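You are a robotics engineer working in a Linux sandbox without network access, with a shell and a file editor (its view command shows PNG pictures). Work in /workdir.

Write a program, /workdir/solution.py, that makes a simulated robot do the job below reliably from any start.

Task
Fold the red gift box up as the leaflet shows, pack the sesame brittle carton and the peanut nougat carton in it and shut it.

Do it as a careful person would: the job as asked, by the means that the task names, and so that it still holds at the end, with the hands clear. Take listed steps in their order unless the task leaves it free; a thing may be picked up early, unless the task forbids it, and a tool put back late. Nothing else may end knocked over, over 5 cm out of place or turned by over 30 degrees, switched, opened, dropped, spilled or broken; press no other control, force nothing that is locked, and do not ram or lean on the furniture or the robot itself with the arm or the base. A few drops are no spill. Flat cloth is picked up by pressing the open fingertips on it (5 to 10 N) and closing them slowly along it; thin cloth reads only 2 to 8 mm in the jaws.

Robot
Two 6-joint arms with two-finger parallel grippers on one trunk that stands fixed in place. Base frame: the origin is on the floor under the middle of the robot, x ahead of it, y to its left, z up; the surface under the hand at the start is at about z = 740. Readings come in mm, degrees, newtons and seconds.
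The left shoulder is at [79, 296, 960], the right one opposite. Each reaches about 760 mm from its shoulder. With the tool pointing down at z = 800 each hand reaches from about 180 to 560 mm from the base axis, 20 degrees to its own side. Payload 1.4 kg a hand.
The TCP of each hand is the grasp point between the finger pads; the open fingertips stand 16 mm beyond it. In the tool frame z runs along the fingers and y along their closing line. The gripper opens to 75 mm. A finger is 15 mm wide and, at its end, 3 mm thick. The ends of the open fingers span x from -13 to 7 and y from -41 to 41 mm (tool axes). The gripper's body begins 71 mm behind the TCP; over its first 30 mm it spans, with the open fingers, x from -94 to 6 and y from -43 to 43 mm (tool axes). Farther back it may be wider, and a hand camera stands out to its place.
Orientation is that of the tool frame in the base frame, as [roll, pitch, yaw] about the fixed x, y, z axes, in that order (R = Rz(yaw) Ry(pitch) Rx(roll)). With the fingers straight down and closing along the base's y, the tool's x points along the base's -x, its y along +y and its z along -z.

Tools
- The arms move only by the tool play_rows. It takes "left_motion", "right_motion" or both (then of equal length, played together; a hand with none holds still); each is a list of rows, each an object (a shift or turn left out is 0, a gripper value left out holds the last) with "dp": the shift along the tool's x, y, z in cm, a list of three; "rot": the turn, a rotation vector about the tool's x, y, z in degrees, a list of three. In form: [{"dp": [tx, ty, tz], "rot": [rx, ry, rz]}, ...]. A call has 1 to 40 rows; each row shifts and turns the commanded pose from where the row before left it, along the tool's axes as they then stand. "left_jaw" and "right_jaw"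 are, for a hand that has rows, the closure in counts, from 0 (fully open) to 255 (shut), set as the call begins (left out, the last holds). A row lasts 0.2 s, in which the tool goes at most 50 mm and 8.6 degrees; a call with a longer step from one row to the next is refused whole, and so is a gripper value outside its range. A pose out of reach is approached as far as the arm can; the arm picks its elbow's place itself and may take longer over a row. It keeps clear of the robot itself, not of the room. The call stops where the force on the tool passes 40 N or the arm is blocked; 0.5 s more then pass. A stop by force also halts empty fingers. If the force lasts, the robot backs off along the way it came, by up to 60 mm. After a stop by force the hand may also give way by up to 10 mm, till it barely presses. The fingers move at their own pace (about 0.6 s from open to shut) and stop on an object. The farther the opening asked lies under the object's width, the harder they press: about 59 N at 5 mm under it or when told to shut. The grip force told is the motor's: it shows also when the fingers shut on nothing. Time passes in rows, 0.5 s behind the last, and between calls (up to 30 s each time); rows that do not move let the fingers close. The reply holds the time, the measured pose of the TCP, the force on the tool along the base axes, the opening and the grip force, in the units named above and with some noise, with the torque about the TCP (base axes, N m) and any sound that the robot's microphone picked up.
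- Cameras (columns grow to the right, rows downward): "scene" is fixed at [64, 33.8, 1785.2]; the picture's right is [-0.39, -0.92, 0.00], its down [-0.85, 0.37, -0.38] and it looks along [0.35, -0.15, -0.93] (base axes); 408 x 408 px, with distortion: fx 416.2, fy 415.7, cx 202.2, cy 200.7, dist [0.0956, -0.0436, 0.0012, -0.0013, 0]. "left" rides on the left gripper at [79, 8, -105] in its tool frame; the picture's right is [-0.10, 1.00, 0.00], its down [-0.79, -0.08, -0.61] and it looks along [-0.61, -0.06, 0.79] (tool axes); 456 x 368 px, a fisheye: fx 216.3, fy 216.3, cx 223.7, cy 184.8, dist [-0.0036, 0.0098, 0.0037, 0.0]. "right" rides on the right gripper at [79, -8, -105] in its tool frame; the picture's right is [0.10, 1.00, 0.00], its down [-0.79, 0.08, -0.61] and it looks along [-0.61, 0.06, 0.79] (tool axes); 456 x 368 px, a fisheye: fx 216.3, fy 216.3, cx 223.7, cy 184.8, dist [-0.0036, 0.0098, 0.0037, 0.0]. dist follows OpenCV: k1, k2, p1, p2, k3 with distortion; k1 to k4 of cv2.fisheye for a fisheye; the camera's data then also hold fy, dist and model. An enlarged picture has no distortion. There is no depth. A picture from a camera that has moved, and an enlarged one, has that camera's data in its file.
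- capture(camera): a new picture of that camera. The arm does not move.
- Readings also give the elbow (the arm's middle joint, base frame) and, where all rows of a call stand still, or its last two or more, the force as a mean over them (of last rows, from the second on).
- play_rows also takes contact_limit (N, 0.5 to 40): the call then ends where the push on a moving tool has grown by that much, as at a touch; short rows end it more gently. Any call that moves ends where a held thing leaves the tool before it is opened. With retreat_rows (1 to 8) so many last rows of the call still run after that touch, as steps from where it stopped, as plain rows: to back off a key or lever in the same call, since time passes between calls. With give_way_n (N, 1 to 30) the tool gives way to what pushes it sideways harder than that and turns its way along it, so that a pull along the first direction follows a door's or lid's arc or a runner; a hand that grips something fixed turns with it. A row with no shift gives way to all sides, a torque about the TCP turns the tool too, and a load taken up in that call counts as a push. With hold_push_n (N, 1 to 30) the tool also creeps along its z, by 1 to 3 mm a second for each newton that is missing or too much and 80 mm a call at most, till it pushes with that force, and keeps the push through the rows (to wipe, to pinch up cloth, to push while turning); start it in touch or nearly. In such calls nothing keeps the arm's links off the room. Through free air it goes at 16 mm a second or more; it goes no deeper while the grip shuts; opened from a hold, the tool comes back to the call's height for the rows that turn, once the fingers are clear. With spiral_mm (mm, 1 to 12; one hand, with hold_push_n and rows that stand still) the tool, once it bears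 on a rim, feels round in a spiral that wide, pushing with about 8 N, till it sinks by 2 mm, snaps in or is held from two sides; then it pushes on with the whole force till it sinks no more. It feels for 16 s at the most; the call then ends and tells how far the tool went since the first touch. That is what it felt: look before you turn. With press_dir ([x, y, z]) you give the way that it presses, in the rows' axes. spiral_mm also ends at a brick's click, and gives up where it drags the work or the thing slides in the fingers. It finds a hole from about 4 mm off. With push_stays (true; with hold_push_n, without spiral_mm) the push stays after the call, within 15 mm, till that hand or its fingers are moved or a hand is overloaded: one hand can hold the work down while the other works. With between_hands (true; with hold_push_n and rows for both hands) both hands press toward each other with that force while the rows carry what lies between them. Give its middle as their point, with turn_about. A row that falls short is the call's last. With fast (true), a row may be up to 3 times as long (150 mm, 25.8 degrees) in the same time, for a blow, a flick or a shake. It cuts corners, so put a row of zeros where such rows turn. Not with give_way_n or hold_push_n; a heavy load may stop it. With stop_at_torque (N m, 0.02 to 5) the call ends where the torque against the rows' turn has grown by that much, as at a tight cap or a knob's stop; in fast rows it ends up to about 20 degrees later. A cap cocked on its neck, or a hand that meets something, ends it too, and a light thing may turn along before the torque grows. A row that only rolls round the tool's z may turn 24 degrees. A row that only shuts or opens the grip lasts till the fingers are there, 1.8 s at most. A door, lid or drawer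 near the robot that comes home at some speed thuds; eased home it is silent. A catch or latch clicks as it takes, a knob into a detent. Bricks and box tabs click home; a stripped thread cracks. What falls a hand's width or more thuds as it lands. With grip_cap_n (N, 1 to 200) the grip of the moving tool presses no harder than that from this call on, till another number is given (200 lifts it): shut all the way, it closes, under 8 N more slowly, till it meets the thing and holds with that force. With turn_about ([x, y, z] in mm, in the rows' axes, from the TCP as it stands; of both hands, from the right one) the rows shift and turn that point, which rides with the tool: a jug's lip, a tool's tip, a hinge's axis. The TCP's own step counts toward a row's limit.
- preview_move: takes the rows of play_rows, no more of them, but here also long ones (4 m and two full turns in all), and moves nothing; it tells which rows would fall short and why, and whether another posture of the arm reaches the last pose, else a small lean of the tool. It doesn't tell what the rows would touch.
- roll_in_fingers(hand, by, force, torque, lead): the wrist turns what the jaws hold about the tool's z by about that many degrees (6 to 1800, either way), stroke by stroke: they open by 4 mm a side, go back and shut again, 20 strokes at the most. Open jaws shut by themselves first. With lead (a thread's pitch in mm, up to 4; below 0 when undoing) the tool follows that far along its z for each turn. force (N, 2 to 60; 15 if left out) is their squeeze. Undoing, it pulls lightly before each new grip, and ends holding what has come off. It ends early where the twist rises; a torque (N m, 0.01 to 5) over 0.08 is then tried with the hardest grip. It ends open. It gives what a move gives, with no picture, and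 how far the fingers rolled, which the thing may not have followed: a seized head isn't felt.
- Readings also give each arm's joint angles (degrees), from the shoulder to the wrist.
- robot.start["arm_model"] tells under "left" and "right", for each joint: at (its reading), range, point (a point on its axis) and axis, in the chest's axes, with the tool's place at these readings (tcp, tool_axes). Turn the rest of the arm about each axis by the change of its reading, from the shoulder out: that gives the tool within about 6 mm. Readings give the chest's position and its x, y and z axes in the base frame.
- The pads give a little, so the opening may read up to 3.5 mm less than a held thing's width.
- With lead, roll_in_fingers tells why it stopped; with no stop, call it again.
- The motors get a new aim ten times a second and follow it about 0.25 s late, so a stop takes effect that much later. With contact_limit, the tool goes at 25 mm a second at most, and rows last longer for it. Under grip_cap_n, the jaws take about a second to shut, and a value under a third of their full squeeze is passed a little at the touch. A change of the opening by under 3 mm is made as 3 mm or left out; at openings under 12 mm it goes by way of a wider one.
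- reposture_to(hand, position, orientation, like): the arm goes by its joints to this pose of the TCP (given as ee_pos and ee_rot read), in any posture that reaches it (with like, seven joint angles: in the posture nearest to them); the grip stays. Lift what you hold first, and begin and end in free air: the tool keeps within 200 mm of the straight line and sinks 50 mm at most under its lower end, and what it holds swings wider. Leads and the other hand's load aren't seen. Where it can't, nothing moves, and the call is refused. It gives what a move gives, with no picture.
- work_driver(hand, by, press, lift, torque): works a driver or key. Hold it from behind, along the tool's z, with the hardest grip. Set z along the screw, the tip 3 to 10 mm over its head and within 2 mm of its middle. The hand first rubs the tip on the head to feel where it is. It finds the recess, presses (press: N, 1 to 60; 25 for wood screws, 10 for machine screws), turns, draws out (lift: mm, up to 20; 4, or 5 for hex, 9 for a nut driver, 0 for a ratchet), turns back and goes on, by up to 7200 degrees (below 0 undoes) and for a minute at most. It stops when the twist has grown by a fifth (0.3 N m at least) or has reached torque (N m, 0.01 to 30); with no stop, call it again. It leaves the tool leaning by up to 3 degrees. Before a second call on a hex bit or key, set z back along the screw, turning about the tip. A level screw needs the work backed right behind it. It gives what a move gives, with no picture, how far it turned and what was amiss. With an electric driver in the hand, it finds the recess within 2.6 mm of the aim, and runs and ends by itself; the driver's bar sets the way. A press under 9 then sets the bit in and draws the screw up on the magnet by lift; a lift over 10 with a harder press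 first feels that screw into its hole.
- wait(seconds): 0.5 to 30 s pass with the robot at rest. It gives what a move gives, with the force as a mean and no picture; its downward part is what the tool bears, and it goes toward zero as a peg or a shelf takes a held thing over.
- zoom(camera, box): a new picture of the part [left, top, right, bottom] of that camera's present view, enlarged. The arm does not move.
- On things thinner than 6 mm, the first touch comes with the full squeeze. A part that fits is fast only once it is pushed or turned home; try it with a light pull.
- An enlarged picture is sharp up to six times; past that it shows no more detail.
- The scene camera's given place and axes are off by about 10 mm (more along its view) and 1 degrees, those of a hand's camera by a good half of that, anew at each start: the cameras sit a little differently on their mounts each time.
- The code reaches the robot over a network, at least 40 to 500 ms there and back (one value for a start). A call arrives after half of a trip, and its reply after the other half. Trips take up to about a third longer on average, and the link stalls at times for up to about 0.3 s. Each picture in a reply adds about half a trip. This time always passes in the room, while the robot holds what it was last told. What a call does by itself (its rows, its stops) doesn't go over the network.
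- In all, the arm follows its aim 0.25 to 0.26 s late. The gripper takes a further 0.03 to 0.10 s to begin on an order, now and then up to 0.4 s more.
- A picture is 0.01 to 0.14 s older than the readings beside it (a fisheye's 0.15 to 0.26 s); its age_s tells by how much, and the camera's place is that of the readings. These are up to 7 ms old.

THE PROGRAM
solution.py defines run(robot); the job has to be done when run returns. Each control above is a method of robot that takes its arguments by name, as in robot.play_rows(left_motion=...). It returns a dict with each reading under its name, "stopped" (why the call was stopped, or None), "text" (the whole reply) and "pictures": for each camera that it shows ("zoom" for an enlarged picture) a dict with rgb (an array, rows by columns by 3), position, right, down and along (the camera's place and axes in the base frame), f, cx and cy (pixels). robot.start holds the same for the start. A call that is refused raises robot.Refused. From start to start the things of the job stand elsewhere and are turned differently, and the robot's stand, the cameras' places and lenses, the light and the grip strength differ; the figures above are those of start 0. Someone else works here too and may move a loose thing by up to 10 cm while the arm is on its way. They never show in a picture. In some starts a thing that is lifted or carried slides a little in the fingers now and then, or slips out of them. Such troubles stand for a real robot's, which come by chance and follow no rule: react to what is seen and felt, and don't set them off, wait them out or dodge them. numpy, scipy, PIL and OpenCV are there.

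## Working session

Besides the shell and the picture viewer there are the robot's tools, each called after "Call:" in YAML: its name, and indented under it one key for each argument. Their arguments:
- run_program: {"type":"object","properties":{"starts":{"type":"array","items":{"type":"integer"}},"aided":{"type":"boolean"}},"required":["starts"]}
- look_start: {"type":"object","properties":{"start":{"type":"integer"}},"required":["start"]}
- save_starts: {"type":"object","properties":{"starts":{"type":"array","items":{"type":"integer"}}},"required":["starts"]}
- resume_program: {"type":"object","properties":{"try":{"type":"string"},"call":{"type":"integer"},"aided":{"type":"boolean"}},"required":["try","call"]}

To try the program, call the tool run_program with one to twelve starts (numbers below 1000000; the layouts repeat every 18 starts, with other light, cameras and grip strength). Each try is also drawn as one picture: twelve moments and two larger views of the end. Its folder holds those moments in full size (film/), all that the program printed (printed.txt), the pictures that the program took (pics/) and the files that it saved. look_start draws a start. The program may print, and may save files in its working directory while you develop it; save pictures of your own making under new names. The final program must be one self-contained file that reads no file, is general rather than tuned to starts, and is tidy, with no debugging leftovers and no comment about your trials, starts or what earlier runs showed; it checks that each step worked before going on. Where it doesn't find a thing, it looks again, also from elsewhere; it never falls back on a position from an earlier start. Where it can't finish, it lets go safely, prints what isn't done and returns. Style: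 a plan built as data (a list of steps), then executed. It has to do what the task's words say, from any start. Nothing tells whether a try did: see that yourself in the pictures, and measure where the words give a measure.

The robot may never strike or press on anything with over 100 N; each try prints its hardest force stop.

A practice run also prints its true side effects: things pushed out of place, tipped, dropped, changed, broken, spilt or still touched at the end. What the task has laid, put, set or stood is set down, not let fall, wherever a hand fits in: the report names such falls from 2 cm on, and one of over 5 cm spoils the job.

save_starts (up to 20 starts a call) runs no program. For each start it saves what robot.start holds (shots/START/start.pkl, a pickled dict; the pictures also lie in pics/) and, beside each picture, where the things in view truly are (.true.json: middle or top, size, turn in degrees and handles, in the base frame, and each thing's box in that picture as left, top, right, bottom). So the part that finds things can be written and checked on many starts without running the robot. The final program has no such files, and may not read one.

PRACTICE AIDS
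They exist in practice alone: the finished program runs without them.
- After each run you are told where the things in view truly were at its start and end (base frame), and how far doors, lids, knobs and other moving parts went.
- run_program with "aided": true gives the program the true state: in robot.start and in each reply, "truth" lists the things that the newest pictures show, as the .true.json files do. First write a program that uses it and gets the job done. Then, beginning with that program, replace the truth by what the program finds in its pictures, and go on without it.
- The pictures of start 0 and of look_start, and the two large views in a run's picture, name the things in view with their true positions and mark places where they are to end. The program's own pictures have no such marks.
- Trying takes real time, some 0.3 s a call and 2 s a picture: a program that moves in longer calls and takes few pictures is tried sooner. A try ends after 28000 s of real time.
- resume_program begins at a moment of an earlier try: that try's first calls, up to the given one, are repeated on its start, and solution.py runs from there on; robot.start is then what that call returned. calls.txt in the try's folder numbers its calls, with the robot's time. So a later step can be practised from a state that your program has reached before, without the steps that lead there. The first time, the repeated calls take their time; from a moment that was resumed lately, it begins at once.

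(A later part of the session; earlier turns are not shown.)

Call:
run_program:
  starts: [0]
  aided: true

```text
start 0: the program ran to its end; ended at 5 s after 11 calls; force stops 0; side effects: none; picture: runs/002_start0/film.png
truly, at the start (base frame, mm): red gift box middle [400.0, -45.0, 741.0], turned -127.0 degrees; sesame brittle carton middle [547.0, 163.0, 749.0], turned -32.0 degrees; red gift box inside top [404.0, -48.0, 742.0], turned -127.0 degrees; peanut nougat carton middle [327.0, 317.0, 749.0], turned -29.0 degrees; price ticket middle [386.0, -440.0, 768.0], turned -90.0 degrees; catch cup middle [335.0, -548.0, 757.0], turned -82.0 degrees; wheel housing middle [465.0, -540.0, 783.0], turned -96.0 degrees; ticket rest middle [385.0, -440.0, 749.0], turned -90.0 degrees; red gift box left front ear middle [395.0, 83.0, 741.0], turned to -0.0 degrees (shut 90.0, open 0.0); dispenser stand middle [433.0, -680.0, 790.0], turned -90.0 degrees; green lead middle [372.0, 440.0, 742.0]; red gift box front wall middle [335.0, 4.0, 741.0], turned to 0.0 degrees (shut 90.0, open 0.0); red gift box left inner wall middle [502.0, 91.0, 741.0], turned to 0.0 degrees (shut 90.0, open 0.0); red gift box left wall top middle [483.0, 66.0, 741.0], turned to 0.0 degrees (shut 90.0, open 0.0); red gift box left outer wall middle [465.0, 41.0, 741.0], turned to -0.0 degrees (shut 90.0, open 0.0); green round plug middle [492.0, 418.0, 746.0], turned -90.0 degrees
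truly, at the end (base frame, mm): red gift box middle [400.0, -45.0, 741.0], turned -127.0 degrees; sesame brittle carton middle [547.0, 163.0, 749.0], turned -32.0 degrees; red gift box inside top [404.0, -48.0, 742.0], turned -127.0 degrees; peanut nougat carton middle [327.0, 317.0, 749.0], turned -29.0 degrees; price ticket middle [386.0, -440.0, 768.0], turned -90.0 degrees; catch cup middle [335.0, -548.0, 757.0], turned -82.0 degrees; wheel housing middle [465.0, -540.0, 783.0], turned -96.0 degrees; ticket rest middle [385.0, -440.0, 749.0], turned -90.0 degrees; red gift box left front ear middle [395.0, 83.0, 741.0], turned to -0.0 degrees (shut 90.0, open 0.0); dispenser stand middle [433.0, -680.0, 790.0], turned -90.0 degrees; green lead middle [372.0, 440.0, 742.0]; red gift box front wall middle [335.0, 4.0, 741.0], turned to 0.0 degrees (shut 90.0, open 0.0); red gift box left inner wall middle [502.0, 91.0, 741.0], turned to 0.0 degrees (shut 90.0, open 0.0); red gift box left wall top middle [483.0, 66.0, 741.0], turned to 0.0 degrees (shut 90.0, open 0.0); red gift box left outer wall middle [465.0, 41.0, 741.0], turned to -0.0 degrees (shut 90.0, open 0.0); green round plug middle [492.0, 418.0, 746.0], turned -90.0 degrees
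truly, parts that move: red gift box left front ear turns from 90 (shut) to 0 (open) degrees: -0 at the start, -0 to -0 on the way, -0 at the end; red gift box front wall turns from 90 (shut) to 0 (open) degrees: 0 at the start, 0 to 0 on the way, 0 at the end; red gift box left inner wall turns from 90 (shut) to 0 (open) degrees: 0 at the start, 0 to 0 on the way, 0 at the end; red gift box left wall top turns from 90 (shut) to 0 (open) degrees: 0 at the start, 0 to 0 on the way, 0 at the end; red gift box left outer wall turns from 90 (shut) to 0 (open) degrees: -0 at the start, -0 to -0 on the way, -0 at the end
2.07 times; it has an f, cx and cy of its own
{'position': array([  64. ,   33.8, 1785.2]), 'right': array([-0.3939, -0.9191,  0.    ]), 'down': array([-0.8519,  0.3651, -0.3755]), 'along': array([ 0.3451, -0.1479, -0.9268]), 'f': 863.1, 'cx': 371.0, 'cy': 423.6, 'age_s': 0.045} (408, 408, 3)
```

```bash
cd /workdir; ls -R runs/002_start0; cat runs/002_start0/calls.txt; python3 - <<'E'
import cv2,numpy as np,glob
fs=sorted(glob.glob('runs/002_start0/pics/*zoom.png'))
ims=[cv2.imread(f) for f in fs]
print([i.shape for i in ims])
cv2.imwrite('pics/m0.png',np.vstack([np.hstack(ims[1+3*i:4+3*i]) for i in range(3)]))
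E
```

```text
runs/002_start0:
calls.txt
film
film.png
pics
printed.txt
solution.py

runs/002_start0/film:
00_0s.png
01_0s.png
02_0s.png
03_5s.png
04_5s.png
05_5s.png
06_5s.png
07_5s.png
08_5s.png
09_5s.png
10_5s.png
11_5s.png

runs/002_start0/pics:
000_left.json
000_left.png
000_right.json
000_right.png
000_scene.json
000_scene.png
001_zoom.json
001_zoom.png
002_zoom.json
002_zoom.png
003_zoom.json
003_zoom.png
004_zoom.json
004_zoom.png
005_zoom.json
005_zoom.png
006_zoom.json
006_zoom.png
007_zoom.json
007_zoom.png
008_zoom.json
008_zoom.png
009_zoom.json
009_zoom.png
010_zoom.json
010_zoom.png
011_zoom.json
011_zoom.png
1 0.2 s zoom
2 0.7 s zoom
3 1.2 s zoom
4 1.6 s zoom
5 2.1 s zoom
6 2.6 s zoom
7 3.1 s zoom
8 3.6 s zoom
9 4.1 s zoom
10 4.6 s zoom
11 5.1 s zoom
[(408, 408, 3), (408, 408, 3), (408, 408, 3), (408, 408, 3), (408, 408, 3), (408, 408, 3), (408, 408, 3), (408, 408, 3), (408, 408, 3), (408, 408, 3), (408, 408, 3)]
```

View /workdir/pics/m0.png

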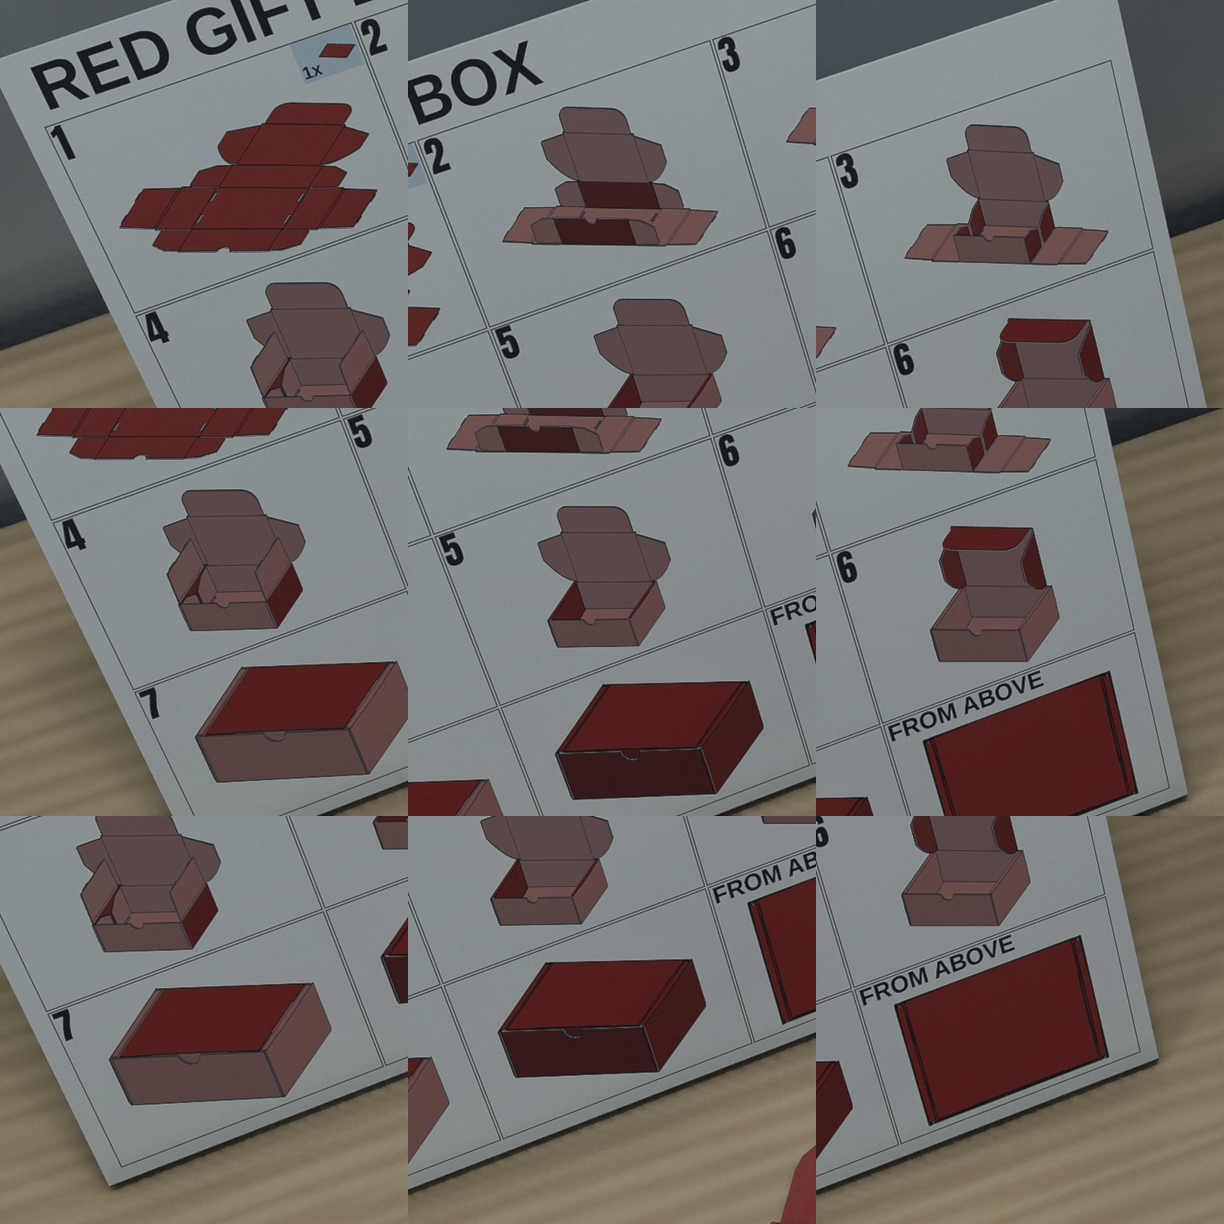

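```bash
cd /workdir; python3 - <<'E'
import json,glob,numpy as np,collections
acc=collections.defaultdict(lambda: collections.defaultdict(list))
for s in range(18):
    seen={}
    for f in sorted(glob.glob(f'shots/{s}/pics/*.true.json')):
        for t in json.load(open(f))['things']: seen[t['name']]=t
    b=seen['red gift box']; a=np.radians(b['yaw']); R=np.array([[np.cos(a),-np.sin(a),0],[np.sin(a),np.cos(a),0],[0,0,1]]); c=np.array(b['centre']);c[2]=740
    for n,t in seen.items():
        if n.startswith('red gift box '):
            for k in ('centre','pivot','top'):
                if k in t: acc[n][k].append(R.T@(np.array(t[k])-c))
            if 'handles' in t: acc[n]['handle'].append(R.T@(np.array(t['handles'][0])-c))
            if 'axis' in t: acc[n]['axis'].append(R.T@np.array(t['axis'])); acc[n]['so'].append(t['shut_open']); acc[n]['now'].append([t['now']])
    print(s,[ (n[:6],np.round(R.T@(np.array(t['centre'])-c))[:2],(t['yaw']-b['yaw']+90)%180-90) for n,t in seen.items() if 'carton' in n])
np.set_printoptions(precision=1,suppress=True)
for n in sorted(acc):
    print(n[13:],{k:np.mean(v,0) for k,v in acc[n].items()})
E
```

```text
0 [('sesame', array([-255.,   -8.]), -85.0), ('peanut', array([-245., -276.]), -82.0)]
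1 [('sesame', array([-308.,   37.]), -90.0), ('peanut', array([-211.,  196.]), -37.0)]
2 [('sesame', array([-187., -151.]), -72.0), ('peanut', array([-377.,  -35.]), 83.0)]
3 [('sesame', array([-211.,   53.]), -70.0), ('peanut', array([-298.,  -13.]), 38.0)]
4 [('sesame', array([-271.,  149.]), -59.0), ('peanut', array([-219.,  243.]), -15.0)]
5 [('sesame', array([-227.,   79.]), -54.0), ('peanut', array([-186.,  250.]), -15.0)]
6 [('sesame', array([-289.,  -33.]), -38.0), ('peanut', array([-314.,  141.]), -72.0)]
7 [('sesame', array([ 237., -136.]), 31.0), ('peanut', array([  84., -207.]), 71.0)]
8 [('sesame', array([-193.,   -9.]), -25.0), ('peanut', array([-153.,  152.]), -84.0)]
9 [('sesame', array([-335.,  -25.]), -76.0), ('peanut', array([-175.,   59.]), 68.0)]
10 [('sesame', array([ 239., -108.]), -59.0), ('peanut', array([  35., -257.]), 0.0)]
11 [('sesame', array([ 357., -245.]), -17.0), ('peanut', array([241., -54.]), 59.0)]
12 [('sesame', array([-258.,  -14.]), 86.0), ('peanut', array([-365.,   61.]), -56.0)]
13 [('sesame', array([-161.,   98.]), 42.0), ('peanut', array([-178.,  297.]), -17.0)]
14 [('sesame', array([-263.,   16.]), 64.0), ('peanut', array([-209.,  118.]), -7.0)]
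15 [('sesame', array([-268.,  -39.]), 31.0), ('peanut', array([-206.,   91.]), 37.0)]
16 [('sesame', array([-101.,  254.]), -35.0), ('peanut', array([-196.,  206.]), -30.0)]
17 [('sesame', array([-305.,  -68.]), 80.0), ('peanut', array([-294.,  169.]), -4.0)]
back wall {'centre': array([ 0.2, 82.5,  1. ]), 'pivot': array([ 0.2, 53.4,  1. ]), 'axis': array([ 1., -0.,  0.]), 'so': array([90.,  0.]), 'now': array([0.])}
front wall {'centre': array([ -0., -82.,   1.]), 'pivot': array([  0.1, -53.5,   1. ]), 'axis': array([-1.,  0.,  0.]), 'so': array([90.,  0.]), 'now': array([0.])}
inside {'top': array([0.1, 4.1, 2. ])}
left back ear {'centre': array([-99. ,  81.2,   1. ]), 'pivot': array([-75.6,  83.1,   1. ]), 'handle': array([-117.1,   77.3,    1. ]), 'axis': array([0., 1., 0.]), 'so': array([90.,  0.]), 'now': array([0.])}
left front ear {'centre': array([-99.2, -81. ,   1. ]), 'pivot': array([-75.7, -82.8,   1. ]), 'handle': array([-117.2,  -76.8,    1. ]), 'axis': array([0., 1., 0.]), 'so': array([90.,  0.]), 'now': array([0.])}
left inner wall {'centre': array([-169.5,   -0. ,    1. ]), 'pivot': array([-141.1,   -0.2,    1. ]), 'handle': array([-190.4,   -0.2,    1. ]), 'axis': array([-0.,  1.,  0.]), 'so': array([90.,  0.]), 'now': array([0.])}
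left lid wing {'centre': array([-91. , 165.7,   1. ]), 'pivot': array([-69.3, 163.5,   1. ]), 'handle': array([-111.5,  176.6,    1. ]), 'axis': array([0., 1., 0.]), 'so': array([90.,  0.]), 'now': array([0.])}
left outer wall {'centre': array([-107.3,    0.2,    1. ]), 'pivot': array([-78.1,   0.2,   1. ]), 'axis': array([0., 1., 0.]), 'so': array([90.,  0.]), 'now': array([0.])}
left wall top {'centre': array([-138.7,   -0.1,    1. ]), 'pivot': array([-136.1,    0. ,    1. ]), 'axis': array([0., 1., 0.]), 'so': array([90.,  0.]), 'now': array([0.])}
lid {'centre': array([  0.6, 164.1,   1. ]), 'pivot': array([  0.5, 111.4,   1. ]), 'axis': array([ 1., -0.,  0.]), 'so': array([90.,  0.]), 'now': array([0.])}
right back ear {'centre': array([99.6, 80.6,  1. ]), 'pivot': array([76.3, 83. ,  1. ]), 'handle': array([117.6,  76.8,   1. ]), 'axis': array([-0., -1.,  0.]), 'so': array([90.,  0.]), 'now': array([0.])}
right front ear {'centre': array([ 99.3, -81. ,   1. ]), 'pivot': array([ 75.7, -83.1,   1. ]), 'handle': array([117.3, -77.2,   1. ]), 'axis': array([-0., -1.,  0.]), 'so': array([90.,  0.]), 'now': array([0.])}
right inner wall {'centre': array([169.7,  -0.3,   1. ]), 'pivot': array([141.1,  -0.3,   1. ]), 'handle': array([190.7,  -0.5,   1. ]), 'axis': array([-0., -1.,  0.]), 'so': array([90.,  0.]), 'now': array([0.])}
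right lid wing {'centre': array([ 92. , 165.2,   1. ]), 'pivot': array([ 70.4, 163.1,   1. ]), 'handle': array([112.3, 176.1,   1. ]), 'axis': array([-0., -1.,  0.]), 'so': array([90.,  0.]), 'now': array([0.])}
right outer wall {'centre': array([107.6,  -0.1,   1. ]), 'pivot': array([78.3, -0.1,  1. ]), 'axis': array([-0., -1.,  0.]), 'so': array([90.,  0.]), 'now': array([0.])}
right wall top {'centre': array([138.8,  -0.2,   1. ]), 'pivot': array([136.3,  -0.4,   1. ]), 'axis': array([-0., -1.,  0.]), 'so': array([90.,  0.]), 'now': array([0.])}
tuck flap {'centre': array([  1.6, 242. ,   1. ]), 'pivot': array([  1.1, 216.3,   1. ]), 'handle': array([  2. , 260.3,   1. ]), 'axis': array([ 1., -0.,  0.]), 'so': array([90.,  0.]), 'now': array([0.])}
```

```bash
cd /workdir; cat > solution.py <<'E'
from PIL import Image
def run(robot):
    r=robot.zoom(camera="scene", box=[90,140,260,300])
    for x in (90,145,200):
        for y in (140,190,235):
            r=robot.zoom(camera="scene", box=[x,y,x+68,y+68])
E
```

```text
(no output)
```

Call:
run_program:
  starts: [0]
  aided: true

```text
start 0: the program ran to its end; ended at 5 s after 10 calls; force stops 0; side effects: none; picture: runs/003_start0/film.png
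truly, at the start (base frame, mm): red gift box middle [400.0, -45.0, 741.0], turned -127.0 degrees; sesame brittle carton middle [547.0, 163.0, 749.0], turned -32.0 degrees; red gift box inside top [404.0, -48.0, 742.0], turned -127.0 degrees; peanut nougat carton middle [327.0, 317.0, 749.0], turned -29.0 degrees; price ticket middle [386.0, -440.0, 768.0], turned -90.0 degrees; catch cup middle [335.0, -548.0, 757.0], turned -82.0 degrees; wheel housing middle [465.0, -540.0, 783.0], turned -96.0 degrees; ticket rest middle [385.0, -440.0, 749.0], turned -90.0 degrees; red gift box left front ear middle [395.0, 83.0, 741.0], turned to -0.0 degrees (shut 90.0, open 0.0); dispenser stand middle [433.0, -680.0, 790.0], turned -90.0 degrees; green lead middle [372.0, 440.0, 742.0]; red gift box front wall middle [335.0, 4.0, 741.0], turned to 0.0 degrees (shut 90.0, open 0.0); red gift box left inner wall middle [502.0, 91.0, 741.0], turned to 0.0 degrees (shut 90.0, open 0.0); red gift box left wall top middle [483.0, 66.0, 741.0], turned to 0.0 degrees (shut 90.0, open 0.0); red gift box left outer wall middle [465.0, 41.0, 741.0], turned to -0.0 degrees (shut 90.0, open 0.0); green round plug middle [492.0, 418.0, 746.0], turned -90.0 degrees
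truly, at the end (base frame, mm): red gift box middle [400.0, -45.0, 741.0], turned -127.0 degrees; sesame brittle carton middle [547.0, 163.0, 749.0], turned -32.0 degrees; red gift box inside top [404.0, -48.0, 742.0], turned -127.0 degrees; peanut nougat carton middle [327.0, 317.0, 749.0], turned -29.0 degrees; price ticket middle [386.0, -440.0, 768.0], turned -90.0 degrees; catch cup middle [335.0, -548.0, 757.0], turned -82.0 degrees; wheel housing middle [465.0, -540.0, 783.0], turned -96.0 degrees; ticket rest middle [385.0, -440.0, 749.0], turned -90.0 degrees; red gift box left front ear middle [395.0, 83.0, 741.0], turned to -0.0 degrees (shut 90.0, open 0.0); dispenser stand middle [433.0, -680.0, 790.0], turned -90.0 degrees; green lead middle [372.0, 440.0, 742.0]; red gift box front wall middle [335.0, 4.0, 741.0], turned to 0.0 degrees (shut 90.0, open 0.0); red gift box left inner wall middle [502.0, 91.0, 741.0], turned to 0.0 degrees (shut 90.0, open 0.0); red gift box left wall top middle [483.0, 66.0, 741.0], turned to 0.0 degrees (shut 90.0, open 0.0); red gift box left outer wall middle [465.0, 41.0, 741.0], turned to -0.0 degrees (shut 90.0, open 0.0); green round plug middle [492.0, 418.0, 746.0], turned -90.0 degrees
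truly, parts that move: red gift box left front ear turns from 90 (shut) to 0 (open) degrees: -0 at the start, -0 to -0 on the way, -0 at the end; red gift box front wall turns from 90 (shut) to 0 (open) degrees: 0 at the start, 0 to 0 on the way, 0 at the end; red gift box left inner wall turns from 90 (shut) to 0 (open) degrees: 0 at the start, 0 to 0 on the way, 0 at the end; red gift box left wall top turns from 90 (shut) to 0 (open) degrees: 0 at the start, 0 to 0 on the way, 0 at the end; red gift box left outer wall turns from 90 (shut) to 0 (open) degrees: -0 at the start, -0 to -0 on the way, -0 at the end
```

```bash
cd /workdir; cat > rect.py <<'E'
import cv2,numpy as np,glob,json
a=np.radians(-127);R=np.array([[np.cos(a),-np.sin(a),0],[np.sin(a),np.cos(a),0],[0,0,1]]);c=np.array([400,-45,742.])
S=2.4
xs=np.arange(-240,240,1/S);ys=np.arange(300,-140,-1/S)
X,Y=np.meshgrid(xs,ys);P=np.stack([X,Y,0*X],-1)@R.T+c
out=np.zeros(X.shape+(3,),np.uint8)
for f in sorted(glob.glob('runs/003_start0/pics/*zoom.png')):
    im=cv2.imread(f);j=json.load(open(f[:-3]+'json'))
    d=P-j['position'];z=d@j['along'];u=d@j['right']/z*j['f']+j['cx'];v=d@j['down']/z*j['f']+j['cy']
    w=cv2.remap(im,u.astype('f4'),v.astype('f4'),cv2.INTER_CUBIC);m=(u>2)&(u<405)&(v>2)&(v<405)
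    out[m]=w[m]
out=np.clip(out*1.6,0,255).astype('u1')
cv2.imwrite('pics/rect0.png',out)
E
python3 rect.py
```

```text
(no output)
```

View /workdir/pics/rect0.png

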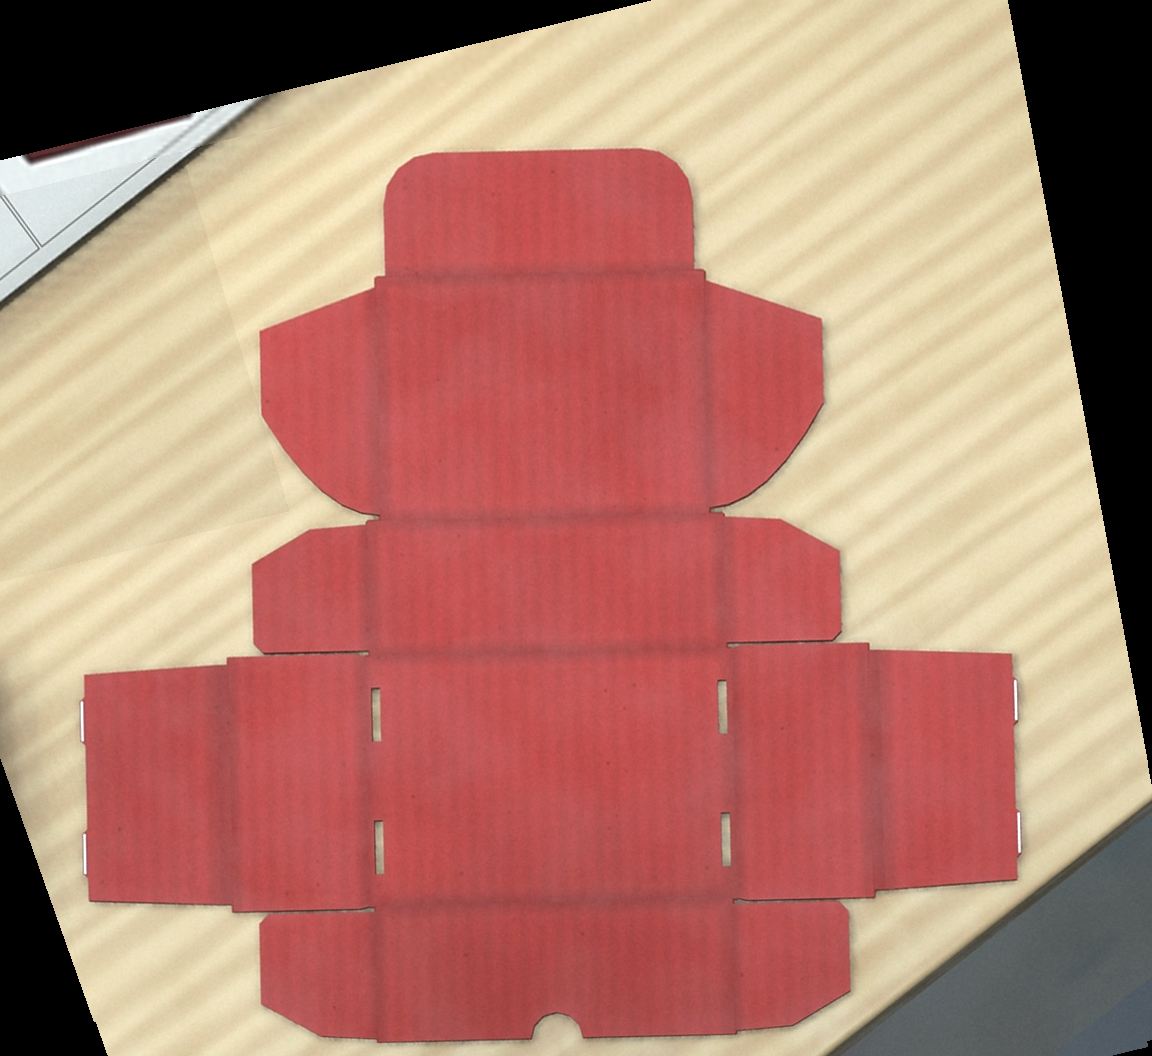

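```bash
cd /workdir; pip list 2>/dev/null | head -50; which gcc g++ cc; cat > solution.py <<'E'
import numpy as np
from scipy.spatial.transform import Rotation as Rot
def pose(r,h):
    return np.array(r[h+'_ee_pos'],float), Rot.from_euler('xyz',r[h+'_ee_rot'],degrees=True)
def rows(p0,R0,p1,R1,step=30,ang=7):
    rv=(R0.inv()*R1).as_rotvec()
    n=int(max(1,np.ceil(np.linalg.norm(p1-p0)/step),np.ceil(np.degrees(np.linalg.norm(rv))/ang)))
    out=[];R=R0
    for i in range(n):
        out.append(dict(dp=(R.inv().apply((p1-p0)/n)/10).tolist(),rot=np.degrees(rv/n).tolist()))
        R=R*Rot.from_rotvec(rv/n)
    return out
def run(robot):
    r=robot.start
    print(r.keys())
    p,R=pose(r,'left')
    D=Rot.from_euler('xyz',[180,0,180],degrees=True)
    t=np.array([400,150,880.])
    r=robot.play_rows(left_motion=rows(p,R,t,D))
    print(r['text'],r.keys(),r['pictures'].keys())
    for i in range(3):
        r=robot.play_rows(left_motion=[{}]*2)
        print(r['clock'],r['left_ee_pos'],r['left_ee_rot'],r['left_force'])
    for i in range(6):
        r=robot.play_rows(left_motion=[{'dp':[0,0.1,0]}])
        print('y',r['clock'],r['left_ee_pos'],r['left_ee_rot'],r['left_force'])
    for i in range(6):
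        r=robot.play_rows(left_motion=[{'dp':[0,0,0.2]}])
        print('z',r['clock'],r['left_ee_pos'],r['left_ee_rot'],r['left_force'])
    for i in range(6):
        r=robot.play_rows(left_motion=[{'dp':[0,0,-0.2]}])
        print('-z',r['clock'],r['left_ee_pos'],r['left_ee_rot'],r['left_force'])
    r=robot.capture(camera='left');print(r['text'],r.keys())
    r=robot.capture(camera='scene')
    c=r['pictures']['scene']
    def zoom(P,w):
        d=P-c['position'];z=d@c['along'];u=d@c['right']/z*c['f']+c['cx'];v=d@c['down']/z*c['f']+c['cy']
        robot.zoom(camera='scene',box=[int(u-w),int(v-w),int(u+w),int(v+w)])
    R=D
    for yaw in (0,-60,-90,60):
        R2=Rot.from_euler('z',yaw,degrees=True)*D
        r=robot.play_rows(left_motion=rows(t,R,t,R2));R=R2
        print(yaw,r['left_ee_pos'],r['left_ee_rot'],r['left_joint angles'])
        zoom(t+[0,0,40],55)
    r=robot.play_rows(left_motion=[{}]*4,left_jaw=255);print(r['text'])
    zoom(t+[0,0,40],55)
    r=robot.capture(camera='left')
    r=robot.zoom(camera='left',box=[150,100,300,250]);print(r['text'])
    print(robot.preview_move(left_motion=[{'dp':[-40,0,0]}]))
E
```

```text
which: no gcc in (/usr/local/sbin:/usr/local/bin:/usr/sbin:/usr/bin:/sbin:/bin)
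which: no g++ in (/usr/local/sbin:/usr/local/bin:/usr/sbin:/usr/bin:/sbin:/bin)
which: no cc in (/usr/local/sbin:/usr/local/bin:/usr/sbin:/usr/bin:/sbin:/bin)
```

Call:
run_program:
  starts: [14]
  aided: true

```text
start 14: the program ran to its end; ended at 35 s after 37 calls; force stops 0; side effects: none; picture: runs/004_start14/film.png
truly, at the start (base frame, mm): red gift box middle [423.0, 9.0, 741.0], turned -83.0 degrees; sesame brittle carton middle [407.0, 272.0, 749.0], turned 161.0 degrees; red gift box inside top [427.0, 9.0, 742.0], turned -83.0 degrees; peanut nougat carton middle [515.0, 231.0, 749.0], turned -90.0 degrees; price ticket middle [436.0, -440.0, 768.0], turned -90.0 degrees; ticket rest middle [435.0, -440.0, 749.0], turned -90.0 degrees; catch cup middle [385.0, -549.0, 757.0], turned -82.0 degrees; wheel housing middle [515.0, -540.0, 783.0], turned -96.0 degrees; red gift box left inner wall middle [403.0, 177.0, 741.0], turned to 0.0 degrees (shut 90.0, open 0.0); red gift box left wall top middle [406.0, 147.0, 741.0], turned to 0.0 degrees (shut 90.0, open 0.0); red gift box left front ear middle [331.0, 98.0, 741.0], turned to -0.0 degrees (shut 90.0, open 0.0); red gift box left outer wall middle [410.0, 116.0, 741.0], turned to -0.0 degrees (shut 90.0, open 0.0); green lead middle [422.0, 440.0, 742.0]; dispenser stand middle [483.0, -680.0, 790.0], turned -90.0 degrees; red gift box left back ear middle [491.0, 117.0, 741.0], turned to 0.0 degrees (shut 90.0, open 0.0); red gift box front wall middle [342.0, -1.0, 741.0], turned to 0.0 degrees (shut 90.0, open 0.0)
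truly, at the end (base frame, mm): red gift box middle [423.0, 9.0, 741.0], turned -83.0 degrees; sesame brittle carton middle [407.0, 272.0, 749.0], turned 161.0 degrees; red gift box inside top [427.0, 9.0, 742.0], turned -83.0 degrees; peanut nougat carton middle [515.0, 231.0, 749.0], turned -90.0 degrees; red gift box left wall top middle [406.0, 147.0, 741.0], turned to 0.0 degrees (shut 90.0, open 0.0); red gift box left inner wall middle [403.0, 177.0, 741.0], turned to 0.0 degrees (shut 90.0, open 0.0); red gift box left outer wall middle [410.0, 116.0, 741.0], turned to -0.0 degrees (shut 90.0, open 0.0); red gift box left front ear middle [331.0, 98.0, 741.0], turned to -0.0 degrees (shut 90.0, open 0.0); red gift box left back ear middle [491.0, 117.0, 741.0], turned to 0.0 degrees (shut 90.0, open 0.0); price ticket middle [436.0, -440.0, 768.0], turned -90.0 degrees; red gift box front wall middle [342.0, -1.0, 741.0], turned to 0.0 degrees (shut 90.0, open 0.0); ticket rest middle [435.0, -440.0, 749.0], turned -90.0 degrees; red gift box back wall middle [505.0, 19.0, 741.0], turned to -0.0 degrees (shut 90.0, open 0.0); catch cup middle [385.0, -549.0, 757.0], turned -82.0 degrees; red gift box left lid wing middle [576.0, 120.0, 741.0], turned to 0.0 degrees (shut 90.0, open 0.0); wheel housing middle [515.0, -540.0, 783.0], turned -96.0 degrees
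truly, parts that move: red gift box left inner wall turns from 90 (shut) to 0 (open) degrees: 0 at the start, 0 to 0 on the way, 0 at the end; red gift box left wall top turns from 90 (shut) to 0 (open) degrees: 0 at the start, 0 to 0 on the way, 0 at the end; red gift box left front ear turns from 90 (shut) to 0 (open) degrees: -0 at the start, -0 to -0 on the way, -0 at the end; red gift box left outer wall turns from 90 (shut) to 0 (open) degrees: -0 at the start, -0 to -0 on the way, -0 at the end; red gift box left back ear turns from 90 (shut) to 0 (open) degrees: 0 at the start, 0 to 0 on the way, 0 at the end; red gift box front wall turns from 90 (shut) to 0 (open) degrees: 0 at the start, 0 to 0 on the way, 0 at the end; red gift box back wall turns from 90 (shut) to 0 (open) degrees: -0 at the start, -0 to -0 on the way, -0 at the end; red gift box left lid wing turns from 90 (shut) to 0 (open) degrees: 0 at the start, 0 to 0 on the way, 0 at the end
op_z': [740.0, 758.0]}, {'name': 'red gift box inside', 'top': [427.0, 9.0, 742.0], 'size': [117.0, 81.0], 'yaw': -83.0}, {'name': 'peanut nougat carton', 'centre': [515.0, 231.0, 749.0], 'size': [112.0, 40.0, 18.0], 'yaw': -90.0, 'tilt': 0, 'foot_top_z': [740.0, 758.0]}, {'name': 'red gift box left wall top', 'centre': [406.0, 147.0, 741.0], 'moves': 'turns', 'axis': [0.99, 0.12, 0.0], 'pivot': [407.0, 144.0, 741.0], 'now': 0.0, 'shut_open': [90.0, 0.0]}, {'name': 'red gift box left inner wall', 'centre': [403.0, 177.0, 741.0], 'handles': [[400.0, 198.0, 741.0]], 'moves': 'turns', 'axis': [0.99, 0.12, 0.0], 'pivot': [406.0, 149.0, 741.0], 'now': 0.0, 'shut_open': [90.0, 0.0]}, {'name': 'red gift box left outer wall', 'centre': [410.0, 116.0, 741.0], 'moves': 'turns', 'axis': [0.99, 0.12, 0.0], 'pivot': [414.0, 87.0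, 741.0], 'now': -0.0, 'shut_open': [90.0, 0.0]}, {'name': 'red gift box left front ear', 'centre': [331.0, 98.0, 741.0], 'handles': [[333.0, 116.0, 741.0]], 'moves': 'turns', 'axis': [0.99, 0.12, 0.0], 'pivot': [332.0, 74.0, 741.0], 'now': -0.0, 'shut_open': [90.0, 0.0]}, {'name': 'red gift box left back ear', 'centre': [491.0, 117.0, 741.0], 'handles': [[485.0, 135.0, 741.0]], 'moves': 'turns', 'axis': [0.99, 0.12, 0.0], 'pivot': [496.0, 94.0, 741.0], 'now': 0.0, 'shut_open': [90.0, 0.0]}, {'name': 'price ticket', 'centre': [436.0, -440.0, 768.0], 'size': [48.0, 2.0, 40.0], 'yaw': -90.0, 'tilt': 3, 'foot_top_z': [748.0, 788.0]}, {'name': 'red gift box front wall', 'centre': [342.0, -1.0, 741.0], 'moves': 'turns', 'axis': [-0.12, 0.99, 0.0], 'pivot': [370.0, 2.0, 741.0], 'now': 0.0, 'shut_open': [90.0, 0.0]}, {'name': 'ticket rest', 'centre': [435.0, -440.0, 749.0], 'size': [72.0, 44.0, 18.0], 'yaw': -90.0, 'tilt': 0, 'foot_top_z': [740.0, 758.0]}, {'name': 'red gift box back wall', 'centre': [505.0, 19.0, 741.0], 'moves': 'turns', 'axis': [0.12, -0.99, 0.0], 'pivot': [476.0, 15.0, 741.0], 'now': -0.0, 'shut_open': [90.0, 0.0]}, {'name': 'catch cup', 'centre': [385.0, -549.0, 757.0], 'size': [54.0, 105.0, 34.0], 'yaw': -82.0, 'tilt': 0, 'foot_top_z': [740.0, 774.0]}, {'name': 'red gift box left lid wing', 'centre': [576.0, 120.0, 741.0], 'handles': [[584.0, 141.0, 741.0]], 'moves': 'turns', 'axis': [0.99, 0.12, 0.0], 'pivot': [577.0, 98.0, 741.0], 'now': 0.0, 'shut_open': [90.0, 0.0]}, {'name': 'wheel housing', 'centre': [515.0, -540.0, 783.0], 'size': [56.0, 74.0, 87.0], 'yaw': -96.0, 'tilt': 0, 'foot_top_z': [740.0, 827.0]}], 'pictures': {}}
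```

```bash
cd /workdir; cut -c1-420 runs/004_start14/printed.txt | head -120; ls runs/004_start14/pics | grep png; python3 -c "
import pkgutil; print(sorted(m.name for m in pkgutil.iter_modules() if 'site-packages' in str(m.module_finder)))"; cat > mont.py <<'E'
import cv2,numpy as np,sys
def mont(fs,out,cols=3,scale=1.0,label=True):
    ims=[cv2.imread(f) if isinstance(f,str) else f for f in fs]
    ims=[cv2.resize(i,None,fx=scale,fy=scale,interpolation=cv2.INTER_AREA if scale<1 else cv2.INTER_CUBIC) for i in ims]
    h=max(i.shape[0] for i in ims);w=max(i.shape[1] for i in ims)
    rows=(len(ims)+cols-1)//cols
    M=np.zeros((rows*h,cols*w,3),'u1')
    for k,i in enumerate(ims):
        i=i.copy()
        if label and isinstance(fs[k],str): cv2.putText(i,fs[k].split('/')[-1][:-4],(3,14),0,0.45,(0,255,255),1)
        M[k//cols*h:k//cols*h+i.shape[0],k%cols*w:k%cols*w+i.shape[1]]=i
    cv2.imwrite(out,M)
if __name__=='__main__':
    mont(sys.argv[3:],'pics/m0.png',int(sys.argv[1]),float(sys.argv[2]))
E
python3 mont.py 3 1 $(ls runs/004_start14/pics/*.png | tail -n +4)
```

```text
dict_keys(['stopped', 'text', 'clock', 'left_ee_pos', 'left_ee_rot', 'left_force', 'left_ft_torque', 'left_opening', 'left_grip_force', 'left_joint angles', 'left_elbow', 'right_ee_pos', 'right_ee_rot', 'right_force', 'right_ft_torque', 'right_opening', 'right_grip_force', 'right_joint angles', 'right_elbow', 'chest position', 'chest axes', 'truth', 'pictures', 'arm_model'])
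clock: 1.8
left_ee_pos: [397.5, 153.0, 883.7]
left_ee_rot: [-179.7, -0.4, 179.8]
left_force: [-5.3, 1.9, -1.2]
left_ft_torque: [-0.04, 0.0, -0.01]
left_opening: 75.1
left_grip_force: 0.0
left_joint angles: [20.9, 33.2, 0.0, 83.6, 63.5, 89.6, 20.7]
left_elbow: [214.1, 241.0, 1180.9]
right_ee_pos: [371.7, -456.3, 952.1]
right_ee_rot: [-178.4, 0.4, 179.8]
right_force: [-0.1, -0.3, -0.1]
right_ft_torque: [0.01, 0.01, -0.03]
right_opening: 75.1
right_grip_force: 0.0
right_joint angles: [-23.2, 25.1, 0.0, 80.1, 73.7, 91.3, -23.0]
right_elbow: [180.8, -352.1, 1198.9]
left joints allow a turn about the tool's z of: [140.0, -100.0]
chest position: [-0.1, 0.0, 959.8]
chest axes: [[1.0, 0.0, 0.0], [0.0, 1.0, 0.0], [0.0, 0.0, 1.0]] dict_keys(['stopped', 'text', 'clock', 'left_ee_pos', 'left_ee_rot', 'left_force', 'left_ft_torque', 'left_opening', 'left_grip_force', 'left_joint angles', 'left_elbow', 'right_ee_pos', 'right_ee_rot', 'right_force', 'right_ft_torque', 'right_opening', 'right_grip_force', 'right_joint angles', 'right_elbow', "left joints allow a turn about the tool's z 
2.9 [397.8, 152.9, 883.8] [-179.7, -0.4, 179.8] [-2.7, 1.5, -0.6]
3.9 [397.8, 152.8, 883.8] [-179.7, -0.4, 179.7] [-3.1, 2.6, 0.1]
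5.0 [397.9, 152.7, 883.8] [-179.7, -0.3, 179.7] [-2.1, 1.2, -0.9]
y 5.9 [398.0, 152.9, 883.9] [-179.7, -0.3, 179.7] [-2.7, 1.0, -0.1]
y 6.8 [398.0, 152.9, 883.9] [-179.7, -0.3, 179.7] [-1.8, 0.7, 0.4]
y 7.6 [398.2, 152.6, 884.0] [-179.6, -0.2, 179.7] [0.6, -0.2, 1.0]
y 8.5 [398.7, 153.4, 883.6] [-179.6, -0.2, 179.8] [-1.3, 0.6, 0.9]
y 9.4 [399.4, 153.7, 883.5] [-179.6, -0.1, 179.9] [0.4, 0.1, 0.3]
y 10.3 [399.7, 154.4, 883.3] [-179.6, -0.1, -180.0] [-0.3, -1.2, 0.3]
z 11.1 [399.9, 154.3, 882.2] [-179.5, 0.0, -180.0] [0.8, -0.2, 2.0]
z 12.0 [400.2, 153.8, 881.4] [-179.5, 0.2, 180.0] [0.8, -0.8, 1.3]
z 12.9 [400.7, 153.8, 880.4] [-179.5, 0.3, 180.0] [0.6, 0.4, 0.8]
z 13.8 [400.1, 153.6, 878.7] [-179.5, 0.3, 180.0] [-0.1, -0.4, 1.2]
z 14.6 [400.4, 152.9, 877.1] [-179.4, 0.4, 179.9] [1.9, 0.4, 1.3]
z 15.5 [400.5, 153.5, 875.4] [-179.4, 0.4, 179.9] [1.4, -0.5, 0.9]
-z 16.4 [400.6, 153.8, 875.5] [-179.4, 0.4, 180.0] [-1.5, 0.4, 0.4]
-z 17.2 [400.4, 153.7, 875.5] [-179.4, 0.3, 180.0] [-2.1, 0.1, -0.7]
-z 18.1 [399.7, 154.4, 875.7] [-179.5, 0.2, 180.0] [-2.9, 1.2, -1.7]
-z 19.0 [399.7, 154.1, 877.0] [-179.5, 0.1, 180.0] [-3.3, 0.8, -0.1]
-z 19.8 [399.2, 154.5, 878.0] [-179.6, -0.1, -180.0] [-0.5, 0.7, -0.3]
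-z 20.7 [398.3, 154.8, 878.8] [-179.7, -0.3, 180.0] [-2.4, 0.8, -0.5]
taken dict_keys(['stopped', 'text', 'taken', 'truth', 'pictures'])
0 [398.5, 154.7, 878.7] [-179.7, -0.3, 180.0] [20.6, 33.4, 0.0, 84.5, 62.3, 89.6, 20.6]
-60 [400.0, 157.3, 875.4] [-179.3, -0.7, 121.0] [26.3, 33.4, 0.0, 85.4, 62.2, 89.7, -32.7]
-90 [399.4, 157.8, 876.0] [-179.1, -0.3, 90.8] [28.6, 29.6, 0.0, 91.1, 60.3, 89.8, -60.6]
60 [398.3, 154.0, 875.5] [178.8, -0.4, -120.7] [16.7, 27.6, 0.0, 94.3, 59.4, 89.9, 75.9]
clock: 34.1
left_ee_pos: [398.4, 154.9, 875.3]
left_ee_rot: [179.2, -0.3, -120.5]
left_force: [2.0, -0.3, -0.5]
left_mean force: [2.24, -0.78, -0.55]
left_ft_torque: [-0.02, 0.03, -0.03]
left_opening: 0.0
left_grip_force: 39.5
left_joint angles: [16.5, 27.1, 0.0, 95.0, 58.7, 89.9, 76.0]
left_elbow: [195.0, 259.9, 1195.0]
right_ee_pos: [371.7, -456.4, 952.1]
right_ee_rot: [-178.4, 0.4, 179.8]
right_force: [0.1, -0.9, 0.6]
right_mean force: [0.15, 0.12, -0.03]
right_ft_torque: [0.0, 0.05, -0.01]
right_opening: 75.1
right_grip_force: 0.0
right_joint angles: [-23.2, 25.1, 0.0, 80.1, 73.7, 91.3, -23.0]
right_elbow: [180.8, -352.1, 1198.9]
left joints allow a turn about the tool's z of: [200.0, -40.0]
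chest position: [-0.1, 0.0, 959.8]
chest axes: [[1.0, 0.0, 0.0], [0.0, 1.0, 0.0], [0.0, 0.0, 1.0]]
2.76 times; it has an f, cx and cy of its own
{'stopped': None, 'text': 'left hand would fall short: row 1 (row 1: joint 4 at its end (1 is at the shoulder); short by 136.0 mm and 0.0 degrees; no clear posture reaches the last pose from here; it does with the tool turned by [8.0, -29.0, 0.0] degrees about the base axes)', 'left hand would fall short': 'row 1 (row 1: joint 4 at its end (1 is at the shoulder); short by 136.0 mm and 0.0 degrees; no clear posture re
000_left.png
000_right.png
000_scene.png
027_left.png
028_scene.png
030_zoom.png
032_zoom.png
035_zoom.png
038_zoom.png
040_zoom.png
041_left.png
042_zoom.png
['OpenGL', 'PIL', 'absl', 'etils', 'fsspec', 'glfw', 'importlib_resources', 'mujoco', 'numpy', 'scipy', 'typing_extensions', 'zipp']
```

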